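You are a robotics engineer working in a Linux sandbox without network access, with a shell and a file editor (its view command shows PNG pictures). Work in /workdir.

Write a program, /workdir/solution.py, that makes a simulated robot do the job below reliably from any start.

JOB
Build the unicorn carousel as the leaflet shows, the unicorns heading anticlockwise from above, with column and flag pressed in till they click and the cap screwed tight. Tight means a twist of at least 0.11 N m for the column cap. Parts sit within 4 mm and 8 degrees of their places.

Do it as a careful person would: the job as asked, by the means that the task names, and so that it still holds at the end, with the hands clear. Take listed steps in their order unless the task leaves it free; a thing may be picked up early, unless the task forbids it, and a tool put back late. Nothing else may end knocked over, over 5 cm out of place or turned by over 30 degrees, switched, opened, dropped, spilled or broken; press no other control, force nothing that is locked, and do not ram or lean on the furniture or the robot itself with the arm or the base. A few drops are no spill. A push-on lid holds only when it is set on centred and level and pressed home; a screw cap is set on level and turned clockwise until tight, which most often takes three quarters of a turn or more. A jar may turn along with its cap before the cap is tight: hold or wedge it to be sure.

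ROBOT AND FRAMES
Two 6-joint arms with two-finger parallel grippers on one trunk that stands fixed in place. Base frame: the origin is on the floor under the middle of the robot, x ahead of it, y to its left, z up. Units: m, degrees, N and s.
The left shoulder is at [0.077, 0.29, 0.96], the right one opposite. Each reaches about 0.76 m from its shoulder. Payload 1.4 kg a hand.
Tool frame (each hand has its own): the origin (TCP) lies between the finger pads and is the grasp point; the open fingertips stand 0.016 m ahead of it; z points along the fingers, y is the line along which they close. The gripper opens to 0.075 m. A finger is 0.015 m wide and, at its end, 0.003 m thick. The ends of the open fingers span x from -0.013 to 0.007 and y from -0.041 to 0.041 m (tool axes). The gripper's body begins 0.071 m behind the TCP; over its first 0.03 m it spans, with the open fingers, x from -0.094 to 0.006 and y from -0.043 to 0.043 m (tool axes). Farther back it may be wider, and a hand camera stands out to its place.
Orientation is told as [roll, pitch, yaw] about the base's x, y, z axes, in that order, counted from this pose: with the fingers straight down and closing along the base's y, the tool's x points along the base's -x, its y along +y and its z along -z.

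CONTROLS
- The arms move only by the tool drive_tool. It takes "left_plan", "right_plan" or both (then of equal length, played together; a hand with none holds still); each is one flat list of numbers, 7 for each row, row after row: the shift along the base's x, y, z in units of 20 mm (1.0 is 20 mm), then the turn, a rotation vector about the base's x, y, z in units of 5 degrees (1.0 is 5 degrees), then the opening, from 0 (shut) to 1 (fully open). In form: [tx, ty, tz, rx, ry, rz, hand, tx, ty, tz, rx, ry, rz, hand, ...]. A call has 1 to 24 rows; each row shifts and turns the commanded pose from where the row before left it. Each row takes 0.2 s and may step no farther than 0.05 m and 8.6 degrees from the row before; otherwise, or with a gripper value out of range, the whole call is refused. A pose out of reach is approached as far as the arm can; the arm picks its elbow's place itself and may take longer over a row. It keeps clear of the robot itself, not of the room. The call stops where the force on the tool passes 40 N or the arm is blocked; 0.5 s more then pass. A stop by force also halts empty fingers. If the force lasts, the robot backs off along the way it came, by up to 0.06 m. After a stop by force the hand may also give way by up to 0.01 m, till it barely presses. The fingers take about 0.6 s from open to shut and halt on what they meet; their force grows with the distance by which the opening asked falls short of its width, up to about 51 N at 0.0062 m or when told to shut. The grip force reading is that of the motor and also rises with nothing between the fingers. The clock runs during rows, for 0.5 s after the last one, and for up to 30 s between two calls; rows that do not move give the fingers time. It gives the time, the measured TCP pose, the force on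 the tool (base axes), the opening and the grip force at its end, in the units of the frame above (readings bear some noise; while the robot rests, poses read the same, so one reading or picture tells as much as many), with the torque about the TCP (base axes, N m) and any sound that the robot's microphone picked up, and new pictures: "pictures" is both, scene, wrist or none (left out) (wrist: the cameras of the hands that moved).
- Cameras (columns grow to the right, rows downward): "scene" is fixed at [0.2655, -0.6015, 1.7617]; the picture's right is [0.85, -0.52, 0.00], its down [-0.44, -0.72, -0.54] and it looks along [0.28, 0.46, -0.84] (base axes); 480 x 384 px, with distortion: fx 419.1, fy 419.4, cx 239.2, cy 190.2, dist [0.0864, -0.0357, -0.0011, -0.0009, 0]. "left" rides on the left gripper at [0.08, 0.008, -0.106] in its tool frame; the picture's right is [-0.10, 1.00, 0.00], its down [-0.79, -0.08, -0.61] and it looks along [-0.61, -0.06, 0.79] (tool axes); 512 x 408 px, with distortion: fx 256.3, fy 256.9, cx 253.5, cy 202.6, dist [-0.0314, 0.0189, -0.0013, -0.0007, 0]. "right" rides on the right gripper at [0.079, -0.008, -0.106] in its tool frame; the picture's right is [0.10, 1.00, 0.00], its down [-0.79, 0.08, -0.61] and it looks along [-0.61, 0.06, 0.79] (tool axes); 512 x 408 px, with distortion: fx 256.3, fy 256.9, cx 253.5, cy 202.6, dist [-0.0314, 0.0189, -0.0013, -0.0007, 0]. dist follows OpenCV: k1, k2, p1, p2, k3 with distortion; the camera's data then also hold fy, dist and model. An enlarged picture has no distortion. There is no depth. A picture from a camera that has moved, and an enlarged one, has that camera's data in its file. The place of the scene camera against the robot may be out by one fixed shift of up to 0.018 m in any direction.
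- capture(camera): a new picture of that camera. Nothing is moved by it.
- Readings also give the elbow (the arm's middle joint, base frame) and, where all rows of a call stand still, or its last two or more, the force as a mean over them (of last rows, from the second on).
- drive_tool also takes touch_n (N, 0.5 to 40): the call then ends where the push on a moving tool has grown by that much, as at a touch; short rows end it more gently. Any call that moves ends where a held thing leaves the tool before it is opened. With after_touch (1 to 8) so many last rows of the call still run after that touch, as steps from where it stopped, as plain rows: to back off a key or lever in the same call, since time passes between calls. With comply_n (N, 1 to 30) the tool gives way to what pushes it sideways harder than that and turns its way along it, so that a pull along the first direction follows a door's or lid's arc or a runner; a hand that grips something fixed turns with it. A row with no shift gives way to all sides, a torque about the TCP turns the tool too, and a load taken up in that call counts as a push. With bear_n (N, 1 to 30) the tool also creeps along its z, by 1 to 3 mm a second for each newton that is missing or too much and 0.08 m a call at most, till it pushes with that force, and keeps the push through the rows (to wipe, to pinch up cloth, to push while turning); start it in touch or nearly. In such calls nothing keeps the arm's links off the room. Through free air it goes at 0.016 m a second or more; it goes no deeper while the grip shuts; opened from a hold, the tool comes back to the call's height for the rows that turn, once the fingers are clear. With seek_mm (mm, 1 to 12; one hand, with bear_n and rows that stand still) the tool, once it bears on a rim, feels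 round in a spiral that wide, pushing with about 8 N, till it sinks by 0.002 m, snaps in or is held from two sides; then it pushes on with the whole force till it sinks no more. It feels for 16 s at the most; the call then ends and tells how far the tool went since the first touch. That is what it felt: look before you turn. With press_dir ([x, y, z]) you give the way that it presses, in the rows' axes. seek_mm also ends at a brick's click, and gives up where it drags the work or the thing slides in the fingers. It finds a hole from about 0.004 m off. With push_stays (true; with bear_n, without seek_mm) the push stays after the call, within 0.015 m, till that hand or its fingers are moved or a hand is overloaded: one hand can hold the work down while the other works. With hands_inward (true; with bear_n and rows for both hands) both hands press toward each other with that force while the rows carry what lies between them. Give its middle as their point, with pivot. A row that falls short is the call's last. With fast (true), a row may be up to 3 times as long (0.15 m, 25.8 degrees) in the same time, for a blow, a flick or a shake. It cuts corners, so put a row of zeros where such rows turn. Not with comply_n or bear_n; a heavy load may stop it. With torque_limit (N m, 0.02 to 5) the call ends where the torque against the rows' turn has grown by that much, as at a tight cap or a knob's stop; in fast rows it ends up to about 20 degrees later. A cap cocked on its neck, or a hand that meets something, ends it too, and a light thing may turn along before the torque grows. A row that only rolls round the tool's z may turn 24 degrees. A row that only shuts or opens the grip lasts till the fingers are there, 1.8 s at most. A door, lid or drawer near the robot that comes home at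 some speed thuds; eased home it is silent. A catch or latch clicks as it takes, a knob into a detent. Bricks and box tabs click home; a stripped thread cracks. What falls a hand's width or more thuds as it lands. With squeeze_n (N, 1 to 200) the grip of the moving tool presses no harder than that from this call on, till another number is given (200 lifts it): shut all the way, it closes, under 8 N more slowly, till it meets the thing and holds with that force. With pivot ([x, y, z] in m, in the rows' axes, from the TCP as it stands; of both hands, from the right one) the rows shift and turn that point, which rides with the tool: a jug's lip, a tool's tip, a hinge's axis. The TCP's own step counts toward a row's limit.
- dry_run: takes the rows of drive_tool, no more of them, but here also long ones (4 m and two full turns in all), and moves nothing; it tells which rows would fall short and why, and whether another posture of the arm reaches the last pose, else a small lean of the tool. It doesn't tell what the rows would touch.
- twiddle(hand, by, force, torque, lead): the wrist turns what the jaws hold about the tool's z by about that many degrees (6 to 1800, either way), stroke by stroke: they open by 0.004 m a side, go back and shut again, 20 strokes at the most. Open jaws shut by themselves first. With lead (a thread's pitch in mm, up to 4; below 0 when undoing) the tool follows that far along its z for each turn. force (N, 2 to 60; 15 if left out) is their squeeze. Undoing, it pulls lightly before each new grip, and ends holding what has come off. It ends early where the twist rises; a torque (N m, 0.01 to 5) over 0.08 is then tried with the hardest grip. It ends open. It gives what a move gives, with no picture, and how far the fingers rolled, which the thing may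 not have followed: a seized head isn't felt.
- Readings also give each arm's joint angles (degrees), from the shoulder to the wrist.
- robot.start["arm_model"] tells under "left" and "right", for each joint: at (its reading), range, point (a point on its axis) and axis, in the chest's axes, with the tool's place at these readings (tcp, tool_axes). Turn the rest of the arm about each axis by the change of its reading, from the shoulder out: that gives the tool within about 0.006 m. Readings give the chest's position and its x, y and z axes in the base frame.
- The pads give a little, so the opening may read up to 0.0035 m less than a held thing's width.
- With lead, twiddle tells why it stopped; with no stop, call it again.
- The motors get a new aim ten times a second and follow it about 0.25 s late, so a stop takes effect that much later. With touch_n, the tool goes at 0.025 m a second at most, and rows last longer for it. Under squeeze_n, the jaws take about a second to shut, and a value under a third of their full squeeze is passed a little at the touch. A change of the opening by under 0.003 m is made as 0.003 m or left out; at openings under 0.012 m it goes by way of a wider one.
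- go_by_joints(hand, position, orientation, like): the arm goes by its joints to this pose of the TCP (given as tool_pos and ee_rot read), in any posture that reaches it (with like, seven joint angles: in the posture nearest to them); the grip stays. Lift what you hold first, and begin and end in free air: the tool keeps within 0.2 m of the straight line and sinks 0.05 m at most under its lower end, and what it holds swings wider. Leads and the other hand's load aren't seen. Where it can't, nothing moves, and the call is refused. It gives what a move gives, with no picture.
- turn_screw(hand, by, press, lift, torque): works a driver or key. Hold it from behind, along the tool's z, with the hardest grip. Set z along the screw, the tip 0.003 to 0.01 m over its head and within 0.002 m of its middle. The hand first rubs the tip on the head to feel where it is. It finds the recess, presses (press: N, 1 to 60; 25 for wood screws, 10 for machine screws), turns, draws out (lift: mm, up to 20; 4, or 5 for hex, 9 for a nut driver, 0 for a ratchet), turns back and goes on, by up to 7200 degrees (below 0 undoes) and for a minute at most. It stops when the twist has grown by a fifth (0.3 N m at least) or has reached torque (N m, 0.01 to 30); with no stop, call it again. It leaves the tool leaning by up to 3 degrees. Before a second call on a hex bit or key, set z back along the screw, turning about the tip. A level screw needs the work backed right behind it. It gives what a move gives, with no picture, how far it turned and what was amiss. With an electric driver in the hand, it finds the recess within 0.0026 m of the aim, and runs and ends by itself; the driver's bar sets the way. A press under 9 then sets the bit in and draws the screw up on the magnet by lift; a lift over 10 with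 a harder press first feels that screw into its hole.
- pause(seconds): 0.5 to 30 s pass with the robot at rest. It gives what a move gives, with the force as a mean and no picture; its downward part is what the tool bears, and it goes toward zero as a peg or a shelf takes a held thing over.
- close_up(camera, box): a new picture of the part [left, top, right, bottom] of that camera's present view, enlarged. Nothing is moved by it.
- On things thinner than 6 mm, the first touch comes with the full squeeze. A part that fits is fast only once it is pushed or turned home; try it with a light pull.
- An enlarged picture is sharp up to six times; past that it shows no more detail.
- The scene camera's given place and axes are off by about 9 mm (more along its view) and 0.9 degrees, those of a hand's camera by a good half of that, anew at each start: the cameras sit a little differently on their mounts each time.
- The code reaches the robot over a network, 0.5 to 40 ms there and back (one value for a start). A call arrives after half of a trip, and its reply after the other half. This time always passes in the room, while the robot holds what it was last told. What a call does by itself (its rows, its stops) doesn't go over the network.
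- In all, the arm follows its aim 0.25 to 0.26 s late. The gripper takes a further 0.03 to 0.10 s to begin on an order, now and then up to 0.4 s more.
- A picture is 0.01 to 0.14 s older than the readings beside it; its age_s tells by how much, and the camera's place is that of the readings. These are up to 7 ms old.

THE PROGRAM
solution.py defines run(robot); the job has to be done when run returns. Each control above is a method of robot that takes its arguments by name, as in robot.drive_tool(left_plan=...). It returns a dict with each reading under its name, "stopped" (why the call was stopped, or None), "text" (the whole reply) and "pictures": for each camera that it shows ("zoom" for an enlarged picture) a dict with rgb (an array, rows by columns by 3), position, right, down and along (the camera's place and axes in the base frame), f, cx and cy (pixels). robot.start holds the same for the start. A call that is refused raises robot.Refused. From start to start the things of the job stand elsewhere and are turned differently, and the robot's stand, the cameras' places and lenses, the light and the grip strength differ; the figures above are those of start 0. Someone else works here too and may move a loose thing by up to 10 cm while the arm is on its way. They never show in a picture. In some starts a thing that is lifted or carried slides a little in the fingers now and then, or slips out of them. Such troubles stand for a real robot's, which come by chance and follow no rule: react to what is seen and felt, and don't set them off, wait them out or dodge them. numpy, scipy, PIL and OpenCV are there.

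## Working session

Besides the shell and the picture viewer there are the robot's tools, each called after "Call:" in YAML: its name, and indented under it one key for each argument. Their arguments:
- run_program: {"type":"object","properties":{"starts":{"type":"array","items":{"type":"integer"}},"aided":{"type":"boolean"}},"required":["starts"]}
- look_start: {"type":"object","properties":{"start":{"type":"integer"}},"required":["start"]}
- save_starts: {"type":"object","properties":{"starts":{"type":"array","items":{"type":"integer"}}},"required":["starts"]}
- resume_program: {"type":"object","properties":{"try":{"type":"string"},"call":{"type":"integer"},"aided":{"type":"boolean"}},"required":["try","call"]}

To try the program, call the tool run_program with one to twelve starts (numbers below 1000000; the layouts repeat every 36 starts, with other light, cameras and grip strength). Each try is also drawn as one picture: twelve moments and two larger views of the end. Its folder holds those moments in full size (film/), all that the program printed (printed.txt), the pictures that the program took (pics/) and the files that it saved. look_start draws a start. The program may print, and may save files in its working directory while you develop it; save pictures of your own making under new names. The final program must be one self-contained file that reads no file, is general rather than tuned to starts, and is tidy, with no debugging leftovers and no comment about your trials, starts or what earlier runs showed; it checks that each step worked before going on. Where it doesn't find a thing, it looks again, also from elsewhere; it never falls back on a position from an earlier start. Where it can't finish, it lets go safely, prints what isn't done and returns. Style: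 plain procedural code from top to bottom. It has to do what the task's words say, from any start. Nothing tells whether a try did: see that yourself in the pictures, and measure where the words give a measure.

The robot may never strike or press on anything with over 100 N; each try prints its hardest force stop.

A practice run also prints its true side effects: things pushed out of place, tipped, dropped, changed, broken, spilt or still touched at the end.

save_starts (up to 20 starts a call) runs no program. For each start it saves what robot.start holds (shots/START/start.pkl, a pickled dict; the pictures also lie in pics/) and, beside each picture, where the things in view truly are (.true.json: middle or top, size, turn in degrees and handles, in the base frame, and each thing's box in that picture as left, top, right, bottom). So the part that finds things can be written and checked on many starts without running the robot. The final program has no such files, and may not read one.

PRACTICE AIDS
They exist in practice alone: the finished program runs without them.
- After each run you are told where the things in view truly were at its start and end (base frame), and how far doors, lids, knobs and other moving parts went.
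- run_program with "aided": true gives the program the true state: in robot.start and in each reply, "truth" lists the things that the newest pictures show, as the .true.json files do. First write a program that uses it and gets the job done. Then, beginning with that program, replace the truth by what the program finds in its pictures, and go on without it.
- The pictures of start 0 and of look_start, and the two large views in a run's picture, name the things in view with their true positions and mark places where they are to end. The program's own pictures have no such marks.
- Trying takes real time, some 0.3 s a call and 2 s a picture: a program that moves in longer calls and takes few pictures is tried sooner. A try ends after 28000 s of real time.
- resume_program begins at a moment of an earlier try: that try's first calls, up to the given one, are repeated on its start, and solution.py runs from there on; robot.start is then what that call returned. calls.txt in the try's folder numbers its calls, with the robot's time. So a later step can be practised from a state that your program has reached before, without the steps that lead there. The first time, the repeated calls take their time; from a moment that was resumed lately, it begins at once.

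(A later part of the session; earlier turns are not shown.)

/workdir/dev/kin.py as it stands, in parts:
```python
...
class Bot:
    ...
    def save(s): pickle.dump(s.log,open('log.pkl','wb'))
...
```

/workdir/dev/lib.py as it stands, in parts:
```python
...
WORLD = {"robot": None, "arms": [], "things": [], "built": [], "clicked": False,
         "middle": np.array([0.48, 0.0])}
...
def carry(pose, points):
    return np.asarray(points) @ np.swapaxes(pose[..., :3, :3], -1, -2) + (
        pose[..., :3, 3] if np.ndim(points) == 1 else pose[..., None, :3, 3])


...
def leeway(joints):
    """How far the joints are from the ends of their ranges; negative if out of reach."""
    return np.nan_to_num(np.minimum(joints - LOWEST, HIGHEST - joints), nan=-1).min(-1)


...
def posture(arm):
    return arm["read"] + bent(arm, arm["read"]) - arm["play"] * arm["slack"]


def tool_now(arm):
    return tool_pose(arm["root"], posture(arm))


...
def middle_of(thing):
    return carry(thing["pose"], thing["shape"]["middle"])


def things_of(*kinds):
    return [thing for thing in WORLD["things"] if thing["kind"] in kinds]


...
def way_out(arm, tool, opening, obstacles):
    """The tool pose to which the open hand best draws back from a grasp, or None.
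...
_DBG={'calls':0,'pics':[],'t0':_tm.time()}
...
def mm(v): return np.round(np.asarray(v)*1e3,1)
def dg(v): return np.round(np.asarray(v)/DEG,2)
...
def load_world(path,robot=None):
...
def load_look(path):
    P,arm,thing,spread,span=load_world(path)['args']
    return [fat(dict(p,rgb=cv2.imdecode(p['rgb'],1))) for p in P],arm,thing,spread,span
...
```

Call:
run_program:
  starts: [54,39,42,48,49,53]

```text
start 54: the program ran to its end; ended at 2619 s after 1424 calls; force stops 0; side effects: none; picture: runs/073_start54/film.png
truly, at the start (base frame, m): carousel base middle [0.359, -0.103, 0.763], turned -87.0 degrees; bearing disc middle [0.234, -0.237, 0.745], turned 13.0 degrees; carousel deck middle [0.459, -0.549, 0.763], turned 78.0 degrees; carousel pole middle [0.327, -0.327, 0.811], turned -90.0 degrees; long straw middle [0.254, -0.513, 0.769], turned 34.0 degrees; foam unicorn middle [0.286, 0.291, 0.779], turned 180.0 degrees; carousel pole middle [0.327, -0.377, 0.811], turned -90.0 degrees; short straw middle [0.204, -0.108, 0.749], turned 19.0 degrees; foam unicorn middle [0.286, 0.241, 0.779], turned 180.0 degrees; carousel pole middle [0.327, -0.427, 0.811], turned -90.0 degrees; long straw middle [0.227, -0.469, 0.745], turned -92.0 degrees; foam unicorn middle [0.286, 0.191, 0.779], turned 180.0 degrees; carousel pole middle [0.327, -0.477, 0.811], turned -90.0 degrees; short straw middle [0.413, -0.198, 0.749], turned -96.0 degrees; foam unicorn middle [0.285, 0.141, 0.779], turned 180.0 degrees; striped canopy middle [0.452, 0.316, 0.776], turned -21.0 degrees
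truly, at the end (base frame, m): carousel base middle [0.356, -0.103, 0.763], turned -87.0 degrees; bearing disc middle [0.356, -0.102, 0.767], turned -101.0 degrees; carousel deck middle [0.356, -0.102, 0.787], turned -132.0 degrees; carousel pole middle [0.398, -0.14, 0.837], turned -177.0 degrees; long straw middle [0.314, -0.065, 0.807], turned 161.0 degrees; foam unicorn middle [0.313, -0.065, 0.843], turned -131.0 degrees; carousel pole middle [0.393, -0.061, 0.837], turned -139.0 degrees; short straw middle [0.318, -0.143, 0.796], turned -167.0 degrees; foam unicorn middle [0.319, -0.144, 0.822], turned -41.0 degrees; carousel pole middle [0.318, -0.144, 0.837], turned 94.0 degrees; long straw middle [0.397, -0.139, 0.807], turned -133.0 degrees; foam unicorn middle [0.398, -0.138, 0.843], turned 48.0 degrees; carousel pole middle [0.314, -0.065, 0.837], turned 123.0 degrees; short straw middle [0.393, -0.06, 0.796], turned -15.0 degrees; foam unicorn middle [0.392, -0.06, 0.822], turned 138.0 degrees; striped canopy middle [0.355, -0.102, 0.909], turned -131.0 degrees
The carousel is built.

start 39: the program ran to its end; ended at 907 s after 379 calls; force stops 0; side effects: none; picture: runs/073_start39/film.png
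truly, at the start (base frame, m): carousel base middle [0.374, -0.037, 0.763], turned -76.0 degrees; bearing disc middle [0.309, -0.551, 0.745], turned -172.0 degrees; carousel deck middle [0.487, -0.426, 0.764], turned 2.0 degrees; carousel pole middle [0.327, -0.277, 0.811], turned -90.0 degrees; long straw middle [0.274, -0.059, 0.76], turned 171.0 degrees; foam unicorn middle [0.326, 0.357, 0.779], turned 177.0 degrees; carousel pole middle [0.327, -0.327, 0.811], turned -90.0 degrees; short straw middle [0.326, -0.244, 0.758], turned -45.0 degrees; foam unicorn middle [0.323, 0.307, 0.779], turned 177.0 degrees; carousel pole middle [0.327, -0.377, 0.811], turned -90.0 degrees; long straw middle [0.221, -0.225, 0.76], turned 46.0 degrees; foam unicorn middle [0.32, 0.257, 0.779], turned 177.0 degrees; carousel pole middle [0.327, -0.427, 0.811], turned -90.0 degrees; short straw middle [0.233, -0.171, 0.749], turned -19.0 degrees; foam unicorn middle [0.317, 0.207, 0.779], turned 177.0 degrees; striped canopy middle [0.495, 0.37, 0.776], turned -32.0 degrees
truly, at the end (base frame, m): carousel base middle [0.373, -0.019, 0.763], turned -77.0 degrees; bearing disc middle [0.373, -0.02, 0.767], turned -168.0 degrees; carousel deck middle [0.286, -0.131, 0.755], turned -93.0 degrees; carousel pole middle [0.228, -0.293, 0.743], turned -9.0 degrees; long straw middle [0.446, 0.247, 0.769], turned -82.0 degrees; foam unicorn middle [0.326, 0.357, 0.779], turned 177.0 degrees; carousel pole middle [0.326, -0.327, 0.811], turned -90.0 degrees; short straw middle [0.335, -0.256, 0.758], turned -43.0 degrees; foam unicorn middle [0.323, 0.307, 0.779], turned 177.0 degrees; carousel pole middle [0.326, -0.377, 0.811], turned -90.0 degrees; long straw middle [0.221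, -0.225, 0.76], turned 46.0 degrees; foam unicorn middle [0.32, 0.257, 0.779], turned 177.0 degrees; carousel pole middle [0.326, -0.427, 0.811], turned -90.0 degrees; short straw middle [0.218, -0.174, 0.749], turned 6.0 degrees; foam unicorn middle [0.317, 0.207, 0.779], turned 177.0 degrees; striped canopy middle [0.495, 0.37, 0.776], turned -32.0 degrees
Traceback (most recent call last):
  File "solution.py", line 3443, in run
    step(*arguments)
    ~~~~^^^^^^^^^^^^
  File "solution.py", line 3393, in stand_poles
    install([job_for("pole", deck, hole, 90 * DEG * (k + 1)) for k, hole in enumerate(HOLES)])
    ~~~~~~~^^^^^^^^^^^^^^^^^^^^^^^^^^^^^^^^^^^^^^^^^^^^^^^^^^^^^^^^^^^^^^^^^^^^^^^^^^^^^^^^^^^
  File "solution.py", line 3352, in install
    raise mishap
  File "solution.py", line 3342, in install
    arm = (correct if on_carrier else put)(job, thing)
  File "solution.py", line 3132, in put
    look(arm, mouth_of(thing), (3, 3), 21 if has_poles else 45)
    ~~~~^^^^^^^^^^^^^^^^^^^^^^^^^^^^^^^^^^^^^^^^^^^^^^^^^^^^^^^
  File "solution.py", line 2413, in look
    study(pictures, thing, spread, span or 9)
    ~~~~~^^^^^^^^^^^^^^^^^^^^^^^^^^^^^^^^^^^^
  File "solution.py", line 2501, in study
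    group = find_axle(pictures)
  File "solution.py", line 2401, in find_axle
    raise Trouble("the carousel is not as it was")
<run_path>.Trouble: the carousel is not as it was
Stopped, because the carousel is not as it was. Not done: the poles, the straws, the unicorns, the canopy, the cap, screwing the cap tight, checking the unicorns' headings, the crown, the flag, checking the headings again.

start 42: the program ran to its end; ended at 2556 s after 1384 calls; force stops 0; side effects: none; picture: runs/073_start42/film.png
truly, at the start (base frame, m): carousel base middle [0.39, 0.0, 0.763], turned -90.0 degrees; bearing disc middle [0.352, -0.137, 0.745], turned 130.0 degrees; carousel deck middle [0.597, -0.398, 0.761], turned -113.0 degrees; carousel pole middle [0.352, -0.236, 0.811], turned -92.0 degrees; long straw middle [0.297, -0.35, 0.769], turned 106.0 degrees; foam unicorn middle [0.269, 0.426, 0.779], turned 175.0 degrees; carousel pole middle [0.351, -0.286, 0.811], turned -92.0 degrees; short straw middle [0.53, -0.248, 0.758], turned -40.0 degrees; foam unicorn middle [0.265, 0.376, 0.779], turned 175.0 degrees; carousel pole middle [0.349, -0.336, 0.811], turned -92.0 degrees; long straw middle [0.507, -0.066, 0.76], turned 1.0 degrees; foam unicorn middle [0.261, 0.326, 0.779], turned 175.0 degrees; carousel pole middle [0.347, -0.386, 0.811], turned -92.0 degrees; foam unicorn middle [0.257, 0.276, 0.779], turned 175.0 degrees; striped canopy middle [0.448, 0.256, 0.777], turned -7.0 degrees; roof crown middle [0.495, 0.056, 0.752], turned -109.0 degrees
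truly, at the end (base frame, m): carousel base middle [0.389, 0.0, 0.763], turned -91.0 degrees; bearing disc middle [0.389, 0.0, 0.767], turned -21.0 degrees; carousel deck middle [0.389, 0.0, 0.787], turned -42.0 degrees; carousel pole middle [0.348, 0.037, 0.837], turned -87.0 degrees; long straw middle [0.348, 0.037, 0.807], turned -99.0 degrees; foam unicorn middle [0.347, 0.037, 0.843], turned -132.0 degrees; carousel pole middle [0.431, -0.037, 0.837], turned 136.0 degrees; short straw middle [0.352, -0.041, 0.796], turned 68.0 degrees; foam unicorn middle [0.426, 0.042, 0.822], turned 139.0 degrees; carousel pole middle [0.352, -0.04, 0.837], turned 35.0 degrees; long straw middle [0.431, -0.037, 0.807], turned 53.0 degrees; foam unicorn middle [0.432, -0.036, 0.843], turned 48.0 degrees; carousel pole middle [0.427, 0.041, 0.837], turned -9.0 degrees; short straw middle [0.427, 0.041, 0.796], turned 143.0 degrees; foam unicorn middle [0.353, -0.041, 0.822], turned -40.0 degrees; striped canopy middle [0.39, 0.0, 0.909], turned -95.0 degrees
The carousel is built.

start 48: the program ran to its end; ended at 3212 s after 1679 calls; force stops 0; side effects: none; picture: runs/073_start48/film.png
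truly, at the start (base frame, m): carousel base middle [0.44, 0.05, 0.763], turned -90.0 degrees; bearing disc middle [0.352, -0.373, 0.754], turned 101.0 degrees; carousel deck middle [0.573, -0.344, 0.764], turned -62.0 degrees; carousel pole middle [0.377, -0.177, 0.811], turned -90.0 degrees; long straw middle [0.44, -0.296, 0.769], turned 171.0 degrees; foam unicorn middle [0.344, 0.45, 0.779], turned -180.0 degrees; carousel pole middle [0.377, -0.227, 0.811], turned -90.0 degrees; short straw middle [0.255, -0.387, 0.749], turned 93.0 degrees; foam unicorn middle [0.344, 0.4, 0.779], turned -180.0 degrees; carousel pole middle [0.377, -0.277, 0.811], turned -90.0 degrees; long straw middle [0.554, -0.094, 0.745], turned -180.0 degrees; foam unicorn middle [0.344, 0.35, 0.779], turned -180.0 degrees; carousel pole middle [0.377, -0.327, 0.811], turned -90.0 degrees; short straw middle [0.536, -0.086, 0.749], turned -69.0 degrees; foam unicorn middle [0.344, 0.3, 0.779], turned -180.0 degrees; striped canopy middle [0.503, 0.427, 0.777], turned -175.0 degrees
truly, at the end (base frame, m): carousel base middle [0.445, 0.049, 0.763], turned -91.0 degrees; carousel deck middle [0.445, 0.049, 0.787], turned -165.0 degrees; long straw middle [0.459, -0.005, 0.807], turned 127.0 degrees; foam unicorn middle [0.43, 0.102, 0.843], turned -165.0 degrees; carousel pole middle [0.499, 0.063, 0.837], turned -151.0 degrees; short straw middle [0.391, 0.035, 0.796], turned 101.0 degrees; foam unicorn middle [0.391, 0.034, 0.822], turned -78.0 degrees; carousel pole middle [0.459, -0.006, 0.837], turned 120.0 degrees; long straw middle [0.431, 0.103, 0.807], turned -173.0 degrees; foam unicorn middle [0.46, -0.005, 0.843], turned 15.0 degrees; carousel pole middle [0.391,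 0.034, 0.837], turned -61.0 degrees; short straw middle [0.499, 0.063, 0.796], turned -152.0 degrees; foam unicorn middle [0.499, 0.064, 0.822], turned 103.0 degrees; striped canopy middle [0.445, 0.049, 0.909], turned -117.0 degrees; roof crown middle [0.445, 0.049, 0.937], turned -3.0 degrees; striped column middle [0.445, 0.049, 0.869], turned 154.0 degrees
The carousel is built.

start 49: the program ran to its end; ended at 2065 s after 1084 calls; force stops 0; side effects: none; picture: runs/073_start49/film.png
truly, at the start (base frame, m): carousel base middle [0.427, -0.037, 0.763], turned -83.0 degrees; bearing disc middle [0.382, -0.546, 0.745], turned -172.0 degrees; carousel deck middle [0.538, -0.419, 0.764], turned 80.0 degrees; carousel pole middle [0.377, -0.277, 0.811], turned -90.0 degrees; long straw middle [0.546, -0.104, 0.76], turned 115.0 degrees; foam unicorn middle [0.36, 0.362, 0.779], turned -177.0 degrees; carousel pole middle [0.377, -0.327, 0.811], turned -90.0 degrees; short straw middle [0.359, -0.177, 0.749], turned 159.0 degrees; foam unicorn middle [0.363, 0.313, 0.779], turned -177.0 degrees; carousel pole middle [0.377, -0.377, 0.811], turned -90.0 degrees; long straw middle [0.482, -0.266, 0.769], turned 14.0 degrees; foam unicorn middle [0.365, 0.263, 0.779], turned -177.0 degrees; carousel pole middle [0.377, -0.427, 0.811], turned -90.0 degrees; short straw middle [0.275, -0.417, 0.749], turned -172.0 degrees; foam unicorn middle [0.368, 0.213, 0.779], turned -177.0 degrees; striped canopy middle [0.597, 0.323, 0.777], turned 127.0 degrees
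truly, at the end (base frame, m): carousel base middle [0.436, -0.036, 0.763], turned -82.0 degrees; carousel deck middle [0.436, -0.036, 0.787], turned -92.0 degrees; carousel pole middle [0.492, -0.038, 0.837], turned 162.0 degrees; long straw middle [0.438, 0.019, 0.807], turned -86.0 degrees; foam unicorn middle [0.436, 0.019, 0.843], turned -179.0 degrees; carousel pole middle [0.438, 0.02, 0.837], turned -168.0 degrees; short straw middle [0.492, -0.038, 0.796], turned 16.0 degrees; foam unicorn middle [0.492, -0.037, 0.822], turned 89.0 degrees; carousel pole middle [0.434, -0.092, 0.837], turned 147.0 degrees; long straw middle [0.435, -0.092, 0.807], turned -127.0 degrees; foam unicorn middle [0.436, -0.093, 0.843], turned 0.0 degrees; carousel pole middle [0.382, -0.033, 0.837], turned -110.0 degrees; short straw middle [0.381, -0.034, 0.796], turned 165.0 degrees; foam unicorn middle [0.381, -0.035, 0.822], turned -95.0 degrees; striped canopy middle [0.435, -0.036, 0.909], turned 59.0 degrees; roof crown middle [0.436, -0.037, 0.937], turned 146.0 degrees
The carousel is built.

start 53: the program ran to its end; ended at 2240 s after 1259 calls; force stops 0; side effects: none; picture: runs/073_start53/film.png
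truly, at the start (base frame, m): carousel base middle [0.47, -0.051, 0.763], turned -97.0 degrees; bearing disc middle [0.3, -0.035, 0.745], turned -153.0 degrees; carousel deck middle [0.508, -0.457, 0.764], turned 92.0 degrees; carousel pole middle [0.381, -0.298, 0.811], turned -93.0 degrees; long straw middle [0.33, -0.13, 0.76], turned -134.0 degrees; foam unicorn middle [0.33, 0.376, 0.779], turned 178.0 degrees; carousel pole middle [0.378, -0.348, 0.811], turned -93.0 degrees; short straw middle [0.307, -0.491, 0.758], turned 12.0 degrees; foam unicorn middle [0.328, 0.326, 0.779], turned 178.0 degrees; carousel pole middle [0.375, -0.398, 0.811], turned -93.0 degrees; long straw middle [0.41, -0.29, 0.769], turned 101.0 degrees; foam unicorn middle [0.326, 0.276, 0.779], turned 178.0 degrees; carousel pole middle [0.373, -0.448, 0.811], turned -93.0 degrees; short straw middle [0.319, -0.302, 0.758], turned 136.0 degrees; foam unicorn middle [0.325, 0.226, 0.779], turned 178.0 degrees; striped canopy middle [0.461, 0.403, 0.777], turned 180.0 degrees
truly, at the end (base frame, m): carousel base middle [0.469, -0.052, 0.763], turned -97.0 degrees; bearing disc middle [0.469, -0.052, 0.767], turned -55.0 degrees; carousel deck middle [0.469, -0.052, 0.787], turned -25.0 degrees; carousel pole middle [0.418, -0.028, 0.837], turned -103.0 degrees; long straw middle [0.492, -0.001, 0.807], turned 138.0 degrees; foam unicorn middle [0.491, -0.001, 0.843], turned 158.0 degrees; carousel pole middle [0.492, -0.001, 0.837], turned -158.0 degrees; short straw middle [0.519, -0.076, 0.796], turned -110.0 degrees; foam unicorn middle [0.417, -0.029, 0.822], turned -113.0 degrees; carousel pole middle [0.519, -0.076, 0.837], turned -161.0 degrees; long straw middle [0.445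, -0.102, 0.807], turned 109.0 degrees; foam unicorn middle [0.445, -0.103, 0.843], turned -22.0 degrees; carousel pole middle [0.444, -0.102, 0.837], turned -160.0 degrees; short straw middle [0.418, -0.028, 0.796], turned -26.0 degrees; foam unicorn middle [0.519, -0.075, 0.822], turned 63.0 degrees; striped canopy middle [0.468, -0.052, 0.909], turned 79.0 degrees
The carousel is built.
```

```bash
cd /workdir; cp -r src /workdir/dev/src_073; for s in 54 39 42 48 49 53; do echo "== $s"; grep -E "MISHAP|EVENT|TIPPED|LOST|shove|line up|carousel moved|drawn out" runs/073_start$s/log.txt | cut -c1-170; grep -E "PUT" runs/073_start$s/log.txt | tail -1; grep -E "twists" runs/073_start$s/log.txt | tail -1 | cut -c1-150;  done
```

```text
== 54
[270|566] EVENT right ['heard: snap']
[310|640] MISHAP the pole does not go home
[319|662] TIPPED share 0.42 colours 0.04 [-0.47  2.62  4.36] 12.12
[423|864] MISHAP the pole is not in its place
[637|1184] EVENT right ['heard: thud']
[703|1278] MISHAP the short straw has missed its pole
[735|1338] EVENT right ['heard: thud']
[797|1468] EVENT right ['heard: thud']
[832|1533] EVENT right ['heard: thud']
[1357|2472] MISHAP the hand is not holding the flag properly
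[1404|2564] EVENT right ['heard: snap']
[1347|2447] PUT flag real 2004 MB 771
[1290|2339] twists 3:2 6:-10 9:15 12:-0 15:109 16:151 17:142 18:170 31.1
== 39
[264|596] EVENT right ['heard: snap']
[274|622] EVENT right ["right hand out of reach, approached as far as the arm can: row 24 (row 24: the arm would meet the robot's body; short by 0.013 m and 4.0 degrees)"
[274|622] MISHAP the right arm fell short
[278|631] carousel moved [-120. -120.    0.]
[278|631] MISHAP the carousel is not as it was
[282|642] carousel moved [-120. -120.    0.]
[282|642] MISHAP the carousel is not as it was
[287|652] carousel moved [120.  68.   0.]
[287|652] MISHAP the carousel is not as it was
[302|699] MISHAP the pole is not where it was
[308|714] carousel moved [ -68. -112.    0.]
[308|714] MISHAP the carousel is not as it was
[330|774] MISHAP the carousel is not as it was
[337|793] carousel moved [-116. -108.    0.]
[337|793] MISHAP the carousel is not as it was
[349|826] carousel moved [ -88. -112.    0.]
[370|882] MISHAP the carousel is not as it was
[371|884] EVENT right ['heard: thud']
[270|601] PUT pole real 294 MB 690
== 42
[244|516] drawn out 9.5
[271|566] EVENT right ['heard: snap']
[346|703] MISHAP the pole is not in its place
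[510|995] EVENT right ['heard: thud']
[543|1053] EVENT right ['heard: thud']
[576|1112] EVENT right ['heard: thud']
[731|1333] MISHAP the purple unicorn does not go on
[821|1455] MISHAP the purple unicorn has missed its pole
[1306|2378] shove right 2.3 [11.8 10.4  0.1] [-29.4 -22.9   0. ] [ 0.31  0.14 -0.94] [ 0.  0.  9. 12.  9.] [ 65.39  47.9   90.5   27.02  12.37 -23.98]
[1365|2503] EVENT right ['heard: snap']
[1306|2378] PUT flag real 2048 MB 722
[1259|2276] twists 3:61 4:96 5:140 6:160 7:104 8:149 9:162 10:211 31.2
== 48
[257|568] EVENT right ['heard: snap']
[454|893] EVENT right ['heard: thud']
[496|964] EVENT right ['heard: thud']
[533|1029] EVENT right ['heard: thud']
[572|1096] MISHAP the long straw has missed its pole
[763|1389] MISHAP the white unicorn does not go on
[906|1579] MISHAP the white unicorn does not go on
[1172|2068] MISHAP the carousel is not as it was
[1186|2104] MISHAP the carousel is not as it was
[1297|2399] MISHAP the cap cannot be taken
[1528|2827] line up white unicorn 2.5 90.0 [2.89 2.7  2.82 3.75  inf  inf 3.87 2.7  2.54 2.79 2.92 3.04]
[1550|2899] line up white unicorn 0.0 0.0 [3.86  inf  inf 4.18 2.58 0.04 2.22 2.44 2.53 2.71 2.87 3.26]
[1571|2963] line up white unicorn 0.0 0.0 [3.81  inf  inf 4.5  2.6  0.05 2.27 2.44 2.53 2.73 2.87 3.27]
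[1655|3149] EVENT left ['heard: snap']
[1661|3154] MISHAP the flag is not in its place
[1620|3087] PUT flag real 2638 MB 742
[1512|2789] twists 3:36 6:123 7:137 8:139 9:168 31.3
== 49
[202|454] shove right 5.7 [ 43.6 -10.3  10.8] [-59.3   9.1  -9. ] [ 0.77  0.2  -0.61] [27. 36. 45. 45. 39.] [  8.17  64.12  70.25  -5.81  -5.04 -49.98]
[276|610] EVENT right ['heard: snap']
[532|1044] EVENT right ['heard: thud']
[1065|2011] EVENT right ['heard: snap']
[1035|1958] PUT flag real 1808 MB 722
[987|1859] twists 3:47 6:78 7:120 8:136 9:164 10:189 31.2
== 53
[267|568] EVENT right ['heard: snap']
[532|981] EVENT right ['heard: thud']
[574|1053] EVENT right ['heard: thud']
[619|1128] EVENT right ['heard: thud']
[1241|2192] EVENT left ['heard: snap']
[1177|2100] PUT flag real 1907 MB 724
[1129|2003] twists 3:17 6:69 7:107 8:122 9:105 10:162 11:161 12:178 31.2
```

```bash
cd /workdir; cat > dev/ends.py <<'EOF'
import sys
from PIL import Image
run=sys.argv[1];ss=sys.argv[2:]
W=Image.new('RGB',(1500,400*((len(ss)+2)//3)))
for i,s in enumerate(ss):
    im=Image.open(f'/workdir/runs/{run}_start{s}/film.png').convert('RGB').crop((70,600,570,1000))
    W.paste(im,(500*(i%3),400*(i//3)))
W.save('/tmp/a.png')
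EOF
python3 dev/ends.py 073 54 39 42 48 49 53
```

```text
(no output)
```

View /tmp/a.png

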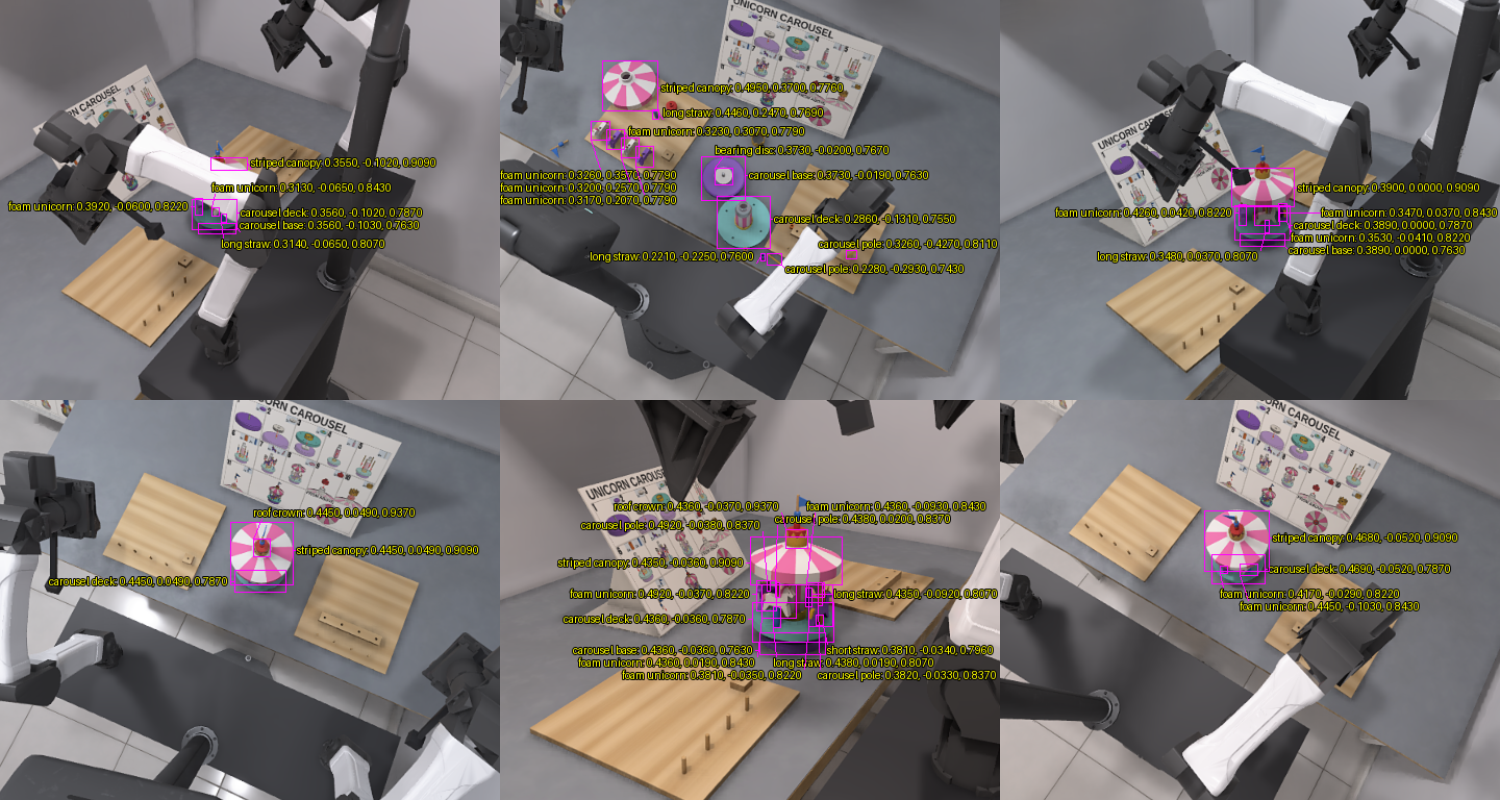

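```bash
cd /workdir; ./lg 073_start39 'xxx' 330 262 283; sed -n 268,279p runs/073_start39/calls.txt | cut -c1-200; cat src/30_motion.py
```

```text
[262|591]   axle 0.87 0.81 [124 264] base [ 0.5 -1.1 -0.1][-0.1  -0.02  0.01] cam [-0.1 -1.9 -1.5][-0.13  0.15 -0.02] deck [-1.64 -1.46]
[262|591]   stripes 0.20 0.29 0.37 0.81 0.87 0.81 0.46 0.24 0.28 [-0.4 -1.3 -0.2][-0.39 -0.46  0.07]
[262|591] look column [0.86 0.62] [448 209] [0.6 1.1 0.4][ 0.09  0.04 -0.13]
[262|591] seat 21 [0.   0.93 3.04]
[263|593] lower 1.5 3.2 [-0.7  1.7  3.1][-0.41 -0.07  0.49] [-2.2   6.3   0.5   0.1   0.1   0.05]
[264|596] EVENT right ['heard: snap']
[264|596] press 22.5 [  0.09   6.19   1.87  -5.14 -21.51  -0.05] True [-1.2   1.7   2.5   0.19  0.17  0.  ]
[266|596]   axle 0.89 0.84 [131 264] base [-0.9  1.  -0.3][-0.16 -0.09 -0.  ] cam [-1.1 -0.3 -1.6][-0.26  0.07 -0.06] deck [-1.08 -1.4 ]
[266|596]   stripes 0.19 0.28 0.62 0.84 0.87 0.84 0.37 0.29 0.31 [-0.4 -1.3 -0. ][-0.3  -0.21 -0.03]
[266|596] look column [0.86 0.63] [450 206] [0.5 1.1 0.3][0.16 0.12 0.03]
[266|596] seat 24 [-0.17  0.6   1.57]
[270|601]   axle 0.85 0.76 [ 82 268] base [0.  0.5 0.2][-0.03  0.01 -0.  ] cam [-1.3  0.2 -0.3][-0.12  0.02 -0.12] deck [-0.15 -0.02]
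[270|601]   spin found -2 [20. 19. 11. -1.]
[270|601] look column [0.74 0.75] [202  92] [ 1.  -0.1 -0.1][1.18 1.14 1.94]
[270|601] ON share 0.72 colours 0.34 of 0.40 [ 1.  -0.1 -0.1][1.18 1.14 1.94]
[270|601] saved w03
[270|601] saved s05
[270|601] choose pole 0.3 0.0
[270|601] PUT pole real 294 MB 690
[270|601] plan pole right 0.2
[274|622] EVENT right ["right hand out of reach, approached as far as the arm can: row 24 (row 24: the arm would meet the robot's body; short by 0.013 m and 4.0 degrees)"]
[274|622] MISHAP the right arm fell short
[278|631]   axle 0.14 0.21 [380 365] base [-1.9 -1.2 -0.9][ 0.02 -0.17 -0.  ] cam [ 0.2  0.4 -1.5][0.21 0.07 0.08] deck [-0.04 -1.25]
[278|631]   axle 0.20 0.19 [381 367] base [0.7 0.9 1.1][-0.09  0.06  0.  ] cam [0.3 0.8 0.5][ 0.16 -0.16  0.12] deck [-0.93  0.11]
[278|631]   axle 0.16 0.20 [380 367] base [-3.7 -0.8 -0.8][ 0.09 -0.15  0.  ] cam [ 0.5 -0.5  0. ][-0.22 -0.09 -0.12] deck [ 1.76 -1.2 ]
[278|631]   axle 0.19 0.21 [380 365] base [ 0.5  0.2 -0.2][-0.06 -0.01  0.  ] cam [0.  0.3 0.9][ 0.21 -0.09  0.03] deck [-0.71 -0.76]
[278|631]   axle 0.16 0.19 [386 367] base [-5.  -4.1  0.6][-0.04 -0.15 -0.  ] cam [ 0.7  0.5 -0.1][-0.01 -0.18  0.08] deck [-0.31 -2.26]
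[278|631]   axle 0.16 0.19 [386 367] base [-5.5 -4.4  0.8][-0.05 -0.15 -0.  ] cam [ 0.5  0.4 -0.1][-0.04 -0.14  0.07] deck [-0.3 -2.3]
[278|631]   axle 0.20 0.15 [380 377] base [-23.1   4.8  -0.5][ 0.03  0.05 -0.  ] cam [ 0.4 -0.6 -0.5][-0.07 -0.18 -0.13] deck [0.07 1.73]
[278|631]   colours 0.00 0.00 0.00
[278|631] carousel moved [-120. -120.    0.]
[278|631]   axle 0.03 0.02 [141  76] base [ 0.1 -0.1 -0.6][0.03 0.03 0.  ] cam [0.5 0.2 0.3][ 0.01 -0.12  0.06] deck [0.3  0.51]
[278|631]   axle 0.03 0.03 [141  77] base [ 0.  -0.1 -1. ][ 0.04  0.   -0.  ] cam [ 0.9 -0.2  0.8][-0.08 -0.23  0.04] deck [0.47 0.22]
[278|631]   axle 0.02 0.05 [131  77] base [-2.4  0.   0.1][-0.02 -0.11  0.  ] cam [ 0.2 -0.2  0.2][-0.05 -0.05 -0.01] deck [ 0.1  -1.35]
[278|631]   axle 0.03 0.05 [140  78] base [ 0.  -0.1 -1.1][0.04 0.   0.  ] cam [ 0.9 -0.3  0.8][-0.09 -0.23  0.03] deck [0.47 0.21]
[278|631]   axle 0.05 0.02 [139  74] base [ 0.3 -1.  -0.5][0.02 0.03 0.  ] cam [0.5 0.1 0.3][-0.   -0.11  0.05] deck [0.08 0.44]
[278|631]   axle 0.06 0.04 [204 150] base [13.  17.7  1.4][-0.09 -0.03 -0.  ] cam [-0.6 -1.1 -0.3][-0.27  0.18 -0.17] deck [-0.29 -1.38]
[278|631]   axle 0.04 0.05 [123  73] base [-4.2 -0.6  0. ][ 0.01 -0.05  0.  ] cam [-0.1 -0.2 -0. ][-0.03  0.02 -0.03] deck [ 0.31 -0.58]
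[278|631]   colours 0.00 0.00 0.00
[278|631] MISHAP the carousel is not as it was
[282|642]   axle 0.18 0.16 [364 364] base [-1.2 -1.9 -2.2][ 0.15 -0.1   0.  ] cam [-0.4  0.1 -0.4][ 0.11 -0.15  0.08] deck [ 1.22 -0.22]
[282|642]   axle 0.16 0.20 [369 364] base [0.7 0.6 0.4][-0.03 -0.    0.  ] cam [ 0.4 -1.   1.3][-0.21  0.16 -0.03] deck [ 0.19 -0.48]
[282|642]   axle 0.16 0.20 [367 367] base [-1.1 -6.3 -1.5][0.15 0.14 0.  ] cam [-0.2  0.6  1.2][ 0.37 -0.16  0.02] deck [0.37 2.77]
[282|642]   axle 0.18 0.21 [371 366] base [ 0.6  1.3 -0.2][-0.02  0.06 -0.  ] cam [ 0.  -1.3  0.7][-0.42 -0.05  0.04] deck [0.41 0.57]
[282|642]   axle 0.18 0.20 [366 363] base [-1.4 -7.4 -1.2][ 0.21 -0.01  0.  ] cam [-0.6  0.5  0.7][0.17 0.04 0.07] deck [2.67 0.84]
[282|642]   axle 0.18 0.21 [364 364] base [-1.  -7.9 -1.4][ 0.12 -0.01  0.  ] cam [-0.3  0.3  1.3][0.21 0.05 0.04] deck [1.56 0.33]
[282|642]   axle 0.17 0.19 [363 365] base [-1.1 -8.1 -1.5][0.11 0.   0.  ] cam [-0.5  0.3  1.3][ 0.18 -0.    0.08] deck [1.45 0.59]
[282|642]   colours 0.00 0.00 0.00
[282|642] carousel moved [-120. -120.    0.]
[282|642]   axle 0.04 0.00 [104  57] base [-0.2  0.3 -0.7][-0.08 -0.05 -0.  ] cam [0. 0. 0.][-0. -0. -0.] deck [-0.9  -0.99]
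[282|642]   axle 0.02 0.00 [106  57] base [-0. -0. -0.][ 0.01 -0.01 -0.  ] cam [0. 0. 0.][-0. -0. -0.] deck [ 0.11 -0.04]
[282|642]   axle 0.02 0.03 [92 56] base [-3.  -2.1  0.1][ 0.1  -0.11  0.  ] cam [ 1.2  0.2 -0.4][-0.   -0.34 -0.19] deck [ 1.62 -0.73]
[282|642]   axle 0.02 0.00 [106  57] base [-0. -0. -0.][ 0.01 -0.01 -0.  ] cam [0. 0. 0.][-0. -0. -0.] deck [ 0.11 -0.04]
[282|642]   axle 0.02 0.06 [88 55] base [-4.9 -1.9  0.3][ 0.07 -0.08  0.  ] cam [ 1.1 -0.4 -0.7][-0.18 -0.34 -0.12] deck [ 1.14 -0.52]
[282|642]   axle 0.02 0.06 [86 55] base [-5.8 -2.   0.4][ 0.05 -0.06  0.  ] cam [ 0.9 -0.4 -0.6][-0.2  -0.29 -0.08] deck [ 0.87 -0.47]
[282|642]   axle 0.06 0.01 [107  60] base [-3.9  6.   0.3][-0.03 -0.    0.  ] cam [ 1.  -0.3 -0.6][-0.18 -0.32 -0.11] deck [-0.39 -0.02]
[282|642]   colours 0.00 0.00 0.00
[282|642] MISHAP the carousel is not as it was
268 600.8 s drive_tool
269 600.8 s close_up
270 600.9 s close_up
271 609.0 s drive_tool
272 610.6 s drive_tool
273 612.7 s drive_tool
274 621.6 s drive_tool
275 622.4 s go_by_joints
276 626.2 s drive_tool
277 626.3 s close_up
278 630.6 s drive_tool
279 630.7 s close_up
# --------------------------------------------------------------------------------------- motion

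def take_readings(reply):
    for arm in WORLD["arms"]:
        joints = read_joints(arm, reply)
        arm["slack"] = np.clip(arm["slack"] + (joints - arm["read"]) / arm["play"], -1, 1)
        arm["read"] = joints
        arm["width"] = reply[arm["side"] + "_grip_width"]
        arm["wrench"] = np.r_[reply[arm["side"] + "_force"], reply[arm["side"] + "_moment"]]
        arm["lost"] |= f"({arm['side']} hand): the held thing left" in reply.get("text", "")
        if arm["held"]:
            arm["held"].update(pose=tool_now(arm) @ arm["grip"], squash=squash_in(arm))
    for sound in re.findall(r"\b(snap|pop)\b", reply.get("text", "")):
        WORLD["clicked"] = sound == "snap"
    WORLD["reply"] = reply  #D


def squash_in(arm):
    """How the jaws press foam or a thin wall out of shape, in its own frame; a wall bulges."""
    thing, thin = arm["held"], arm["held"]["kind"] in THIN
    narrow = np.clip((arm["width"] / MM + 0.8 * thin) / HOLDS[thing["kind"]][0], 0.7, 1)
    narrow = narrow if thin or thing["kind"] in UNICORNS else 1
    bulge = narrow ** (-0.28 * thin)
    frame = standing(thing["shape"]["middle"], arm["grip"][1, :3], UP + 0.01)
    return frame @ np.diag([bulge, bulge, narrow, 1]) @ inv(frame)


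def drive(arm, commands, **options):
    """Send joint commands, a row or more for each, and give the wrist time to come to rest."""
    if np.isnan(commands).any():
        raise Trouble(f"a place is out of the {arm['side']} arm's reach")
    joints, commands = [arm["command"]], [*commands, commands[-1], commands[-1]]
    for command in np.clip(commands, LOWEST - RESERVE, HIGHEST + RESERVE):
        step = difference(*tool_pose(arm["stand"], np.array([command, joints[-1]])))
        count = int(max(norm(step[:3]) / 0.04, norm(step[3:]) / (7 * DEG),
                        abs(command - joints[-1]).max() / (9 * DEG))) + 1
        joints.extend(np.linspace(joints[-1], command, count + 1)[1:])
    poses = tool_pose(arm["stand"], np.array(joints))
    steps = difference(poses[1:], poses[:-1]) / np.repeat([0.02, 5 * DEG], 3)
    rows = np.c_[steps, np.full(len(steps), arm["opening"] / JAW)]
    for first in range(0, len(rows), 24):
        plan = rows[first:first + 24]
        reply = WORLD["robot"].drive_tool(**{arm["side"] + "_plan": plan.ravel().tolist()},
                                          **options)
        arm["command"] = joints[first + len(plan)]
        take_readings(reply)
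        trace(arm, plan, reply)  #D
        if reply["stopped"]:
            other(arm)["command"] = other(arm)["read"].copy()
            command_anew(arm, reply)
            raise Stopped(f"the {arm['side']} arm was stopped")
        if "out of reach" in reply["text"]:
            command_anew(arm, reply)
            raise Trouble(f"the {arm['side']} arm fell short")


def command_anew(arm, reply):
    """Make the commanded pose, which is not known after a stop, the measured one."""
    arm["command"] = arm["read"].copy()
    try:
        take_readings(WORLD["robot"].go_by_joints(
            hand=arm["side"], position=reply[arm["side"] + "_tool_pos"],
            orientation=reply[arm["side"] + "_ee_rot"], like=reply[arm["side"] + "_joint angles"]))
    except WORLD["robot"].Refused:
        say("go_by_joints refused")  #D
        pass


def lag_for(arm, way):
    """How far the command has to lead joints that move this way (+1 or -1), or rest (0)."""
    return arm["lag"].mean(0) + way * (arm["lag"][1] - arm["lag"][0]) / 2


def give_for(arm, joints, point, force, torque=(0, 0, 0)):
    """How far the command has to lead the joints to put a force on a point of the tool."""
    frames = link_frames(arm["root"], joints)
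    torques = np.r_[force, torque] @ jacobian(frames, carry(frames[..., 6, :, :], point))
    return torques * (1 / STIFFNESS + arm["sag"])


def load_for(arm, joints):
    weight = WEIGHTS.get(arm["held"]["kind"], 0) if arm["held"] else 0
    return give_for(arm, joints, np.zeros(3), weight * UP) if weight else 0


def command_for(arm, joints, way):
    lead = arm["play"] * way + lag_for(arm, way) + load_for(arm, joints)
    return joints - bent(arm, joints) + lead


def learn_lag(arm, way):
    """Update the lags of the joints that have just come to rest after moving this way."""
    lag = arm["command"] - arm["read"] - load_for(arm, posture(arm))
    error = np.clip(lag - lag_for(arm, way), -DEG, DEG) * abs(way)
    _DBG.setdefault("lags", []).append((arm["side"], arm["read"], way, lag, bool(arm["held"])))  #D
    arm["lag"] += error * np.array([0.35 - 0.15 * way, 0.35 + 0.15 * way])


def ways_along(path):
    """Which way each joint has last moved, at each of a path's postures after the first."""
    anchor, ways = path[0], [np.zeros(6)]
    for joints in path[1:]:
        moving = abs(joints - anchor) > 0.2 * DEG
        ways.append(np.where(moving, np.sign(joints - anchor), ways[-1]))
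        anchor = np.where(moving, joints, anchor)
    return ways[1:]


def follow(arm, path, pace=0.035, learn=True):
    """Move through the postures of a path, gently at both ends; pace is the longest row."""
    path = np.vstack([posture(arm), path])
    if np.isnan(path).any():
        raise Trouble(f"a way is out of the {arm['side']} arm's reach")
    hops = difference(*[tool_pose(arm["root"], ends) for ends in (path[1:], path[:-1])])
    lengths = np.maximum(norm(hops[:, :3], axis=1), 0.3 * abs(np.diff(path, axis=0)).max(1))
    marks = np.r_[0, np.cumsum(lengths + 1e-9)]
    count = int(marks[-1] / pace) + 3
    speed = np.minimum(np.minimum(np.arange(count) + 0.8, np.arange(count)[::-1] + 0.4), 2)
    where = np.cumsum(speed) / speed.sum() * marks[-1]
    rows = np.stack([np.interp(where, marks, column) for column in path.T], 1)
    ways = ways_along([path[0], *rows])
    drive(arm, [command_for(arm, row, way) for row, way in zip(rows, ways)])
    if learn:
        learn_lag(arm, ways[-1] * (ways[-1] * (path[-1] - rows[len(rows) // 2]) > 0.7 * DEG))


def line(arm, start, end):
    """The postures along a straight line between two tool poses."""
    step = difference(end, start)
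    count = int(max(norm(step[:3]) / 0.01, norm(step[3:]) / (4 * DEG))) + 2
    poses = np.array([nudged(start, step * part) for part in np.linspace(0, 1, count)])
    joints = solve_joints(arm["root"], poses)
    if leeway(joints).min() < -3.5 * DEG:
        raise Trouble("a straight move is out of reach")
    return joints


def glide(arm, goal, pace=0.012, learn=True):
    follow(arm, line(arm, tool_now(arm), goal)[1:], pace, learn)


def gauge_for(shifts, turns, slant=(0, 0)):
    """A matrix that measures errors against tolerances in mm and degrees; up may be aslant."""
    tolerances = np.diag(np.r_[np.broadcast_to(shifts, 3) * MM, np.broadcast_to(turns, 3) * DEG])
    tolerances[:2, 2] = tolerances[2, 2] * np.asarray(slant)
    return inv(tolerances)


def settle(arm, goal, point, gauge, tries):
    """Bring a point that rides on the tool precisely to where the goal pose puts it.

    Sticking joints cannot make small steps and stop with some scatter. So as few joints as
    will do are moved, each from a little way off, until the readings pass the gauge.
    """
    for _ in range(tries):
        joints = posture(arm)
        frames = link_frames(arm["root"], joints)
        here = frames[6] @ shift(*point)
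        error = gauge @ difference(goal @ shift(*point), here)
        if abs(error).max() < 1:
            return
        effect = jacobian(frames, here[:3, 3])
        options = []
        for chosen in np.array(list(itertools.product((0, 1), repeat=6))[1:]):
            part = gauge @ effect * chosen
            change = np.linalg.solve(part.T @ part + np.eye(6) / (4 * DEG) ** 2, part.T @ error)
            cost = norm(error - part @ change) ** 2 + norm(part * SCATTER) ** 2
            options.append((cost, change, chosen))
        _, change, chosen = min(options, key=lambda option: option[0])
        short = abs(change) < 0.6 * DEG
        rising = short & (abs(effect[2]) > 0.1)
        way = np.where(rising, -np.sign(effect[2]), np.sign(change)) * chosen
        end = command_for(arm, joints + change, way)
        start = np.where(short, command_for(arm, joints + change - way * 0.7 * DEG, -way),
                         command_for(arm, joints, way))
        start = np.where(chosen, start, end)
        drive(arm, [start] * (1 + short[chosen > 0].any())
              + [start + (end - start) * part for part in (0.45, 0.75, 0.92, 1)])
        if _DBG.get("settle"): say("    e", md(inv(gauge) @ error), "want", dg(change), "miss", dg(posture(arm) - joints - change), "lag", dg(arm["command"] - arm["read"]))  #D
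        arm["slack"] = np.where(chosen, way, arm["slack"])
        learn_lag(arm, way)


def set_jaws(arm, opening, **options):
    arm["opening"] = float(np.clip(opening, 0, JAW))
    drive(arm, [arm["command"]], **options)
```

View /workdir/runs/073_start39/film.png

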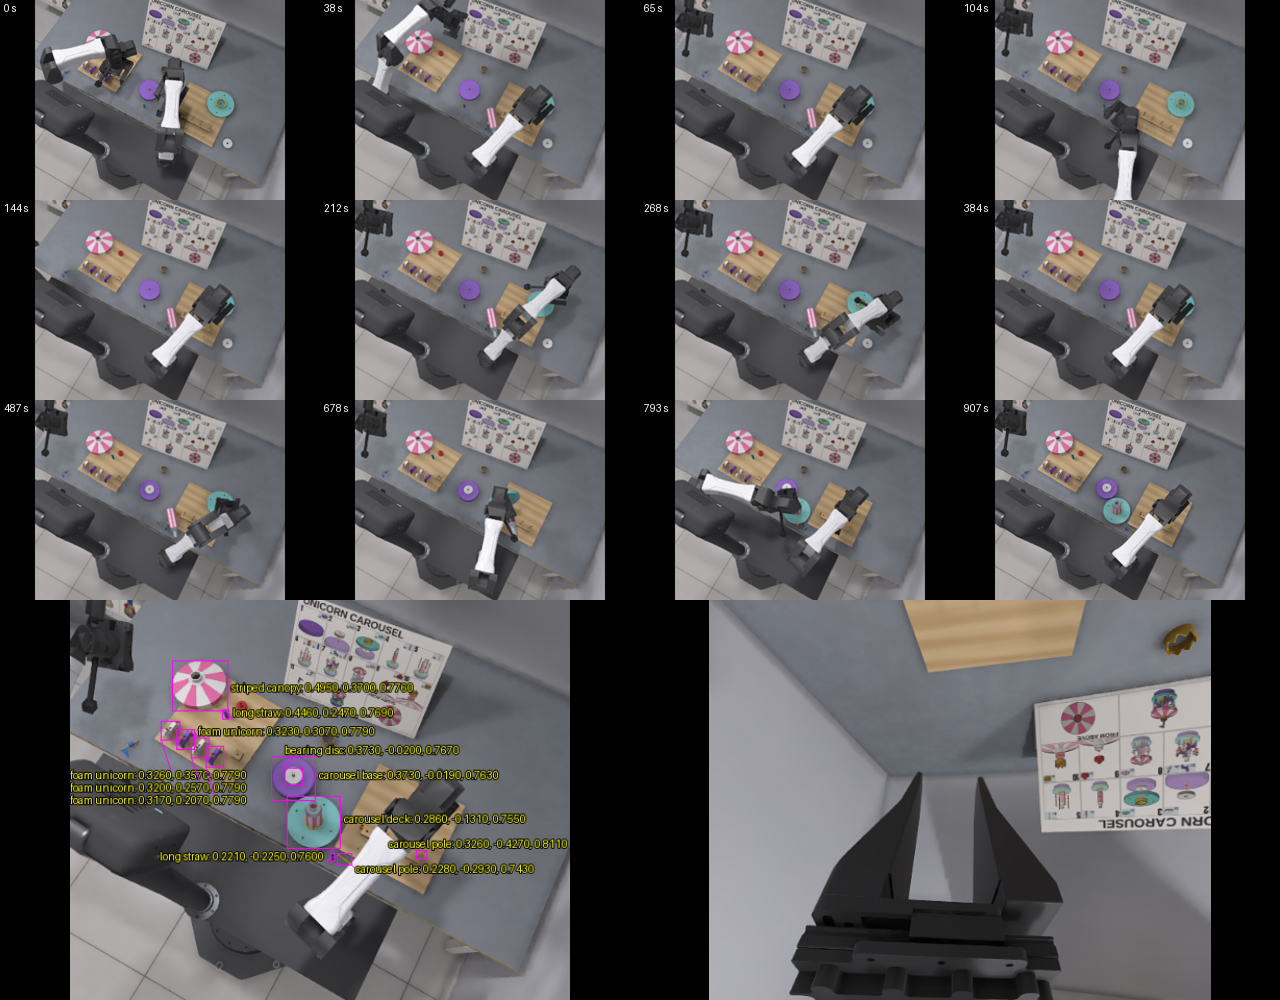

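```bash
cd /workdir; cat > dev/t39.py <<'EOF'
from lib import *
from lib import _DBG
import lib
_DBG['draw']=0;_DBG['looks']=0; lib.say=print
P,arm,thing,spread,span=load_look('../runs/073_start39/looks/0266.pkl')
col=things_of('column')[0]
print('before',dg(posture(arm)), mm(carry(inv(tool_now(arm)),middle_of(col))), tool_now(arm)[:3,2],tool_now(arm)[:3,1], mm(tool_now(arm)[:3,3]), dg(leeway(posture(arm))))
arm['held']=None
for o in (0.058,0.054,0.05):
    w=way_out(arm,tool_now(arm),o,WORLD['things']); print(o, None if w is None else mm((w-tool_now(arm))[:3,3]))
load_world('../runs/073_start39/w03.pkl')
arm=WORLD['arms'][1];col=things_of('column')[0]
print('after',dg(posture(arm)), mm(carry(inv(tool_now(arm)),middle_of(col))), mm(tool_now(arm)[:3,3]), arm['opening'], arm['width'])
EOF
./py t39.py; ./lg 073_start39 'axle|stripes|settled' 200 236 262; sed -n 1,60p src/65_views.py | grep -n "def park" -A22; grep -n "def park" -A25 src/*.py | cut -d- -f3- | head -40
```

```text
before [ 64.9   61.75  84.43  64.59  68.24 -59.07] [ 22.9  -0.2 -11.4] [ 0.77 -0.56 -0.3 ] [-0.58 -0.81  0.02] [364.5 -38.4 845.1] 14.76
0.058 None
0.054 None
0.05 None
after [ 64.69  57.41  86.69  65.44  68.08 -60.03] [-0.3 -2.7 -1.6] [364.2 -41.3 867.2] 0.054200000000000005 0.0546
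[238|549]   width 40.7 16.6 [ 1.   0.4 -0.6][-0.03  0.08  0.04]
[243|566] watch seen 1.00 0.95 across 0.99 [102.  177.6 147.8]
[243|566] right [ 65.07  57.86  86.81  68.62  69.56 -57.35]
[245|566]   spin found -16 [18. 18.  5. -4.]
[245|566] look column [0.92 0.75] [478 178] [0.4 0.9 0.8][-0.03 -0.17 -0.02]
[245|566] aim 0 [  4.7   6.6 -11.1][ 0.8  -0.24  0.01]
[251|575] look column [0.9  0.74] [479 197] [0.3 0.4 0.3][-0.05 -0.05  0.01]
[251|575] aim 1 [ 0.2  0.  -0.2][-0.31 -0.55  0.01]
[252|578] plunge -3.3 [ 0.    0.94 -0.03  0.   -0.1   0.  ] [ 0.5  -3.8   1.5  -0.03 -0.04  0.03]
[254|578] look column [0.91 0.76] [479 212] [0.6 0.1 0.3][-0.09 -0.11  0.18]
[254|578] engage [-1.23 -0.1  -3.36] aimed [-0.2  0.1] landed [-1.3 -0. ]
[255|582] lower 1.5 4.0 [0.4 0.9 4. ][ 0.42  0.15 -0.23] [-1.8  -5.3   5.6   0.08  0.32 -0.01]
[256|585] press 17.5 [  0.07   4.83   1.45  -4.14 -16.24  -0.1 ] False [-1.2  -3.5   5.5   0.09  0.28 -0.08]
[258|585] look column [0.85 0.66] [446 209] [0.6 1.  0.4][0.03 0.06 0.04]
[258|585] seat 19 [0.23 0.96 2.9 ]
[259|587] lower 1.5 2.6 [-0.4 -0.   2.6][-0.59 -0.29  0.47] [-0.9   6.2   3.2   0.24  0.27 -0.08]
[260|591] press 19.5 [  0.08   5.36   1.58  -4.69 -18.22  -0.04] False [-0.1   1.4   4.7   0.2   0.19 -0.05]
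[262|591] look column [0.86 0.62] [448 209] [0.6 1.1 0.4][ 0.09  0.04 -0.13]
[262|591] seat 21 [0.   0.93 3.04]
src/65_views.py:68:def park(arm):
    """Draw the arm back to its own side; with a part in its hand, it stays above the table."""
    rest = np.array([15 * arm["sign"], -15, 90, 75, 0, 0]) * DEG
    if arm["held"]:
        place = shift(max(WORLD["middle"][0] - 0.06, 0.36), 0.36 * arm["sign"], TABLE + 0.24)
        rest = solve_joints(arm["root"], place @ hand_pose(0.0, 35 * DEG))
    if effort(arm, rest) > 5 * DEG:
        travel(arm, rest)


# ---------------------------------------------------------------------------------- calibration

CALIBRATION_SPREAD = np.r_[[6 * MM] * 3, [DEG] * 3, [3 * MM] * 3, [0.5 * DEG] * 3,
                           0, [1.5 * DEG] * 5, [0.3] * 12]


def set_calibration(arm, values):
    values = values * CALIBRATION_SPREAD
    arm.update(root=arm["stand"] @ twist(values[:6]),
               mount=arm["given mount"] @ twist(values[6:12]),
               offset=values[12:18], sag=SAG * (1 + values[18:24]), play=PLAY * (1 + values[24:]))


def solve_calibration(base, views):
    """Fit both arms' errors and the base's place to the views; tells whether that is believable."""
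    count = len(CALIBRATION_SPREAD)
```

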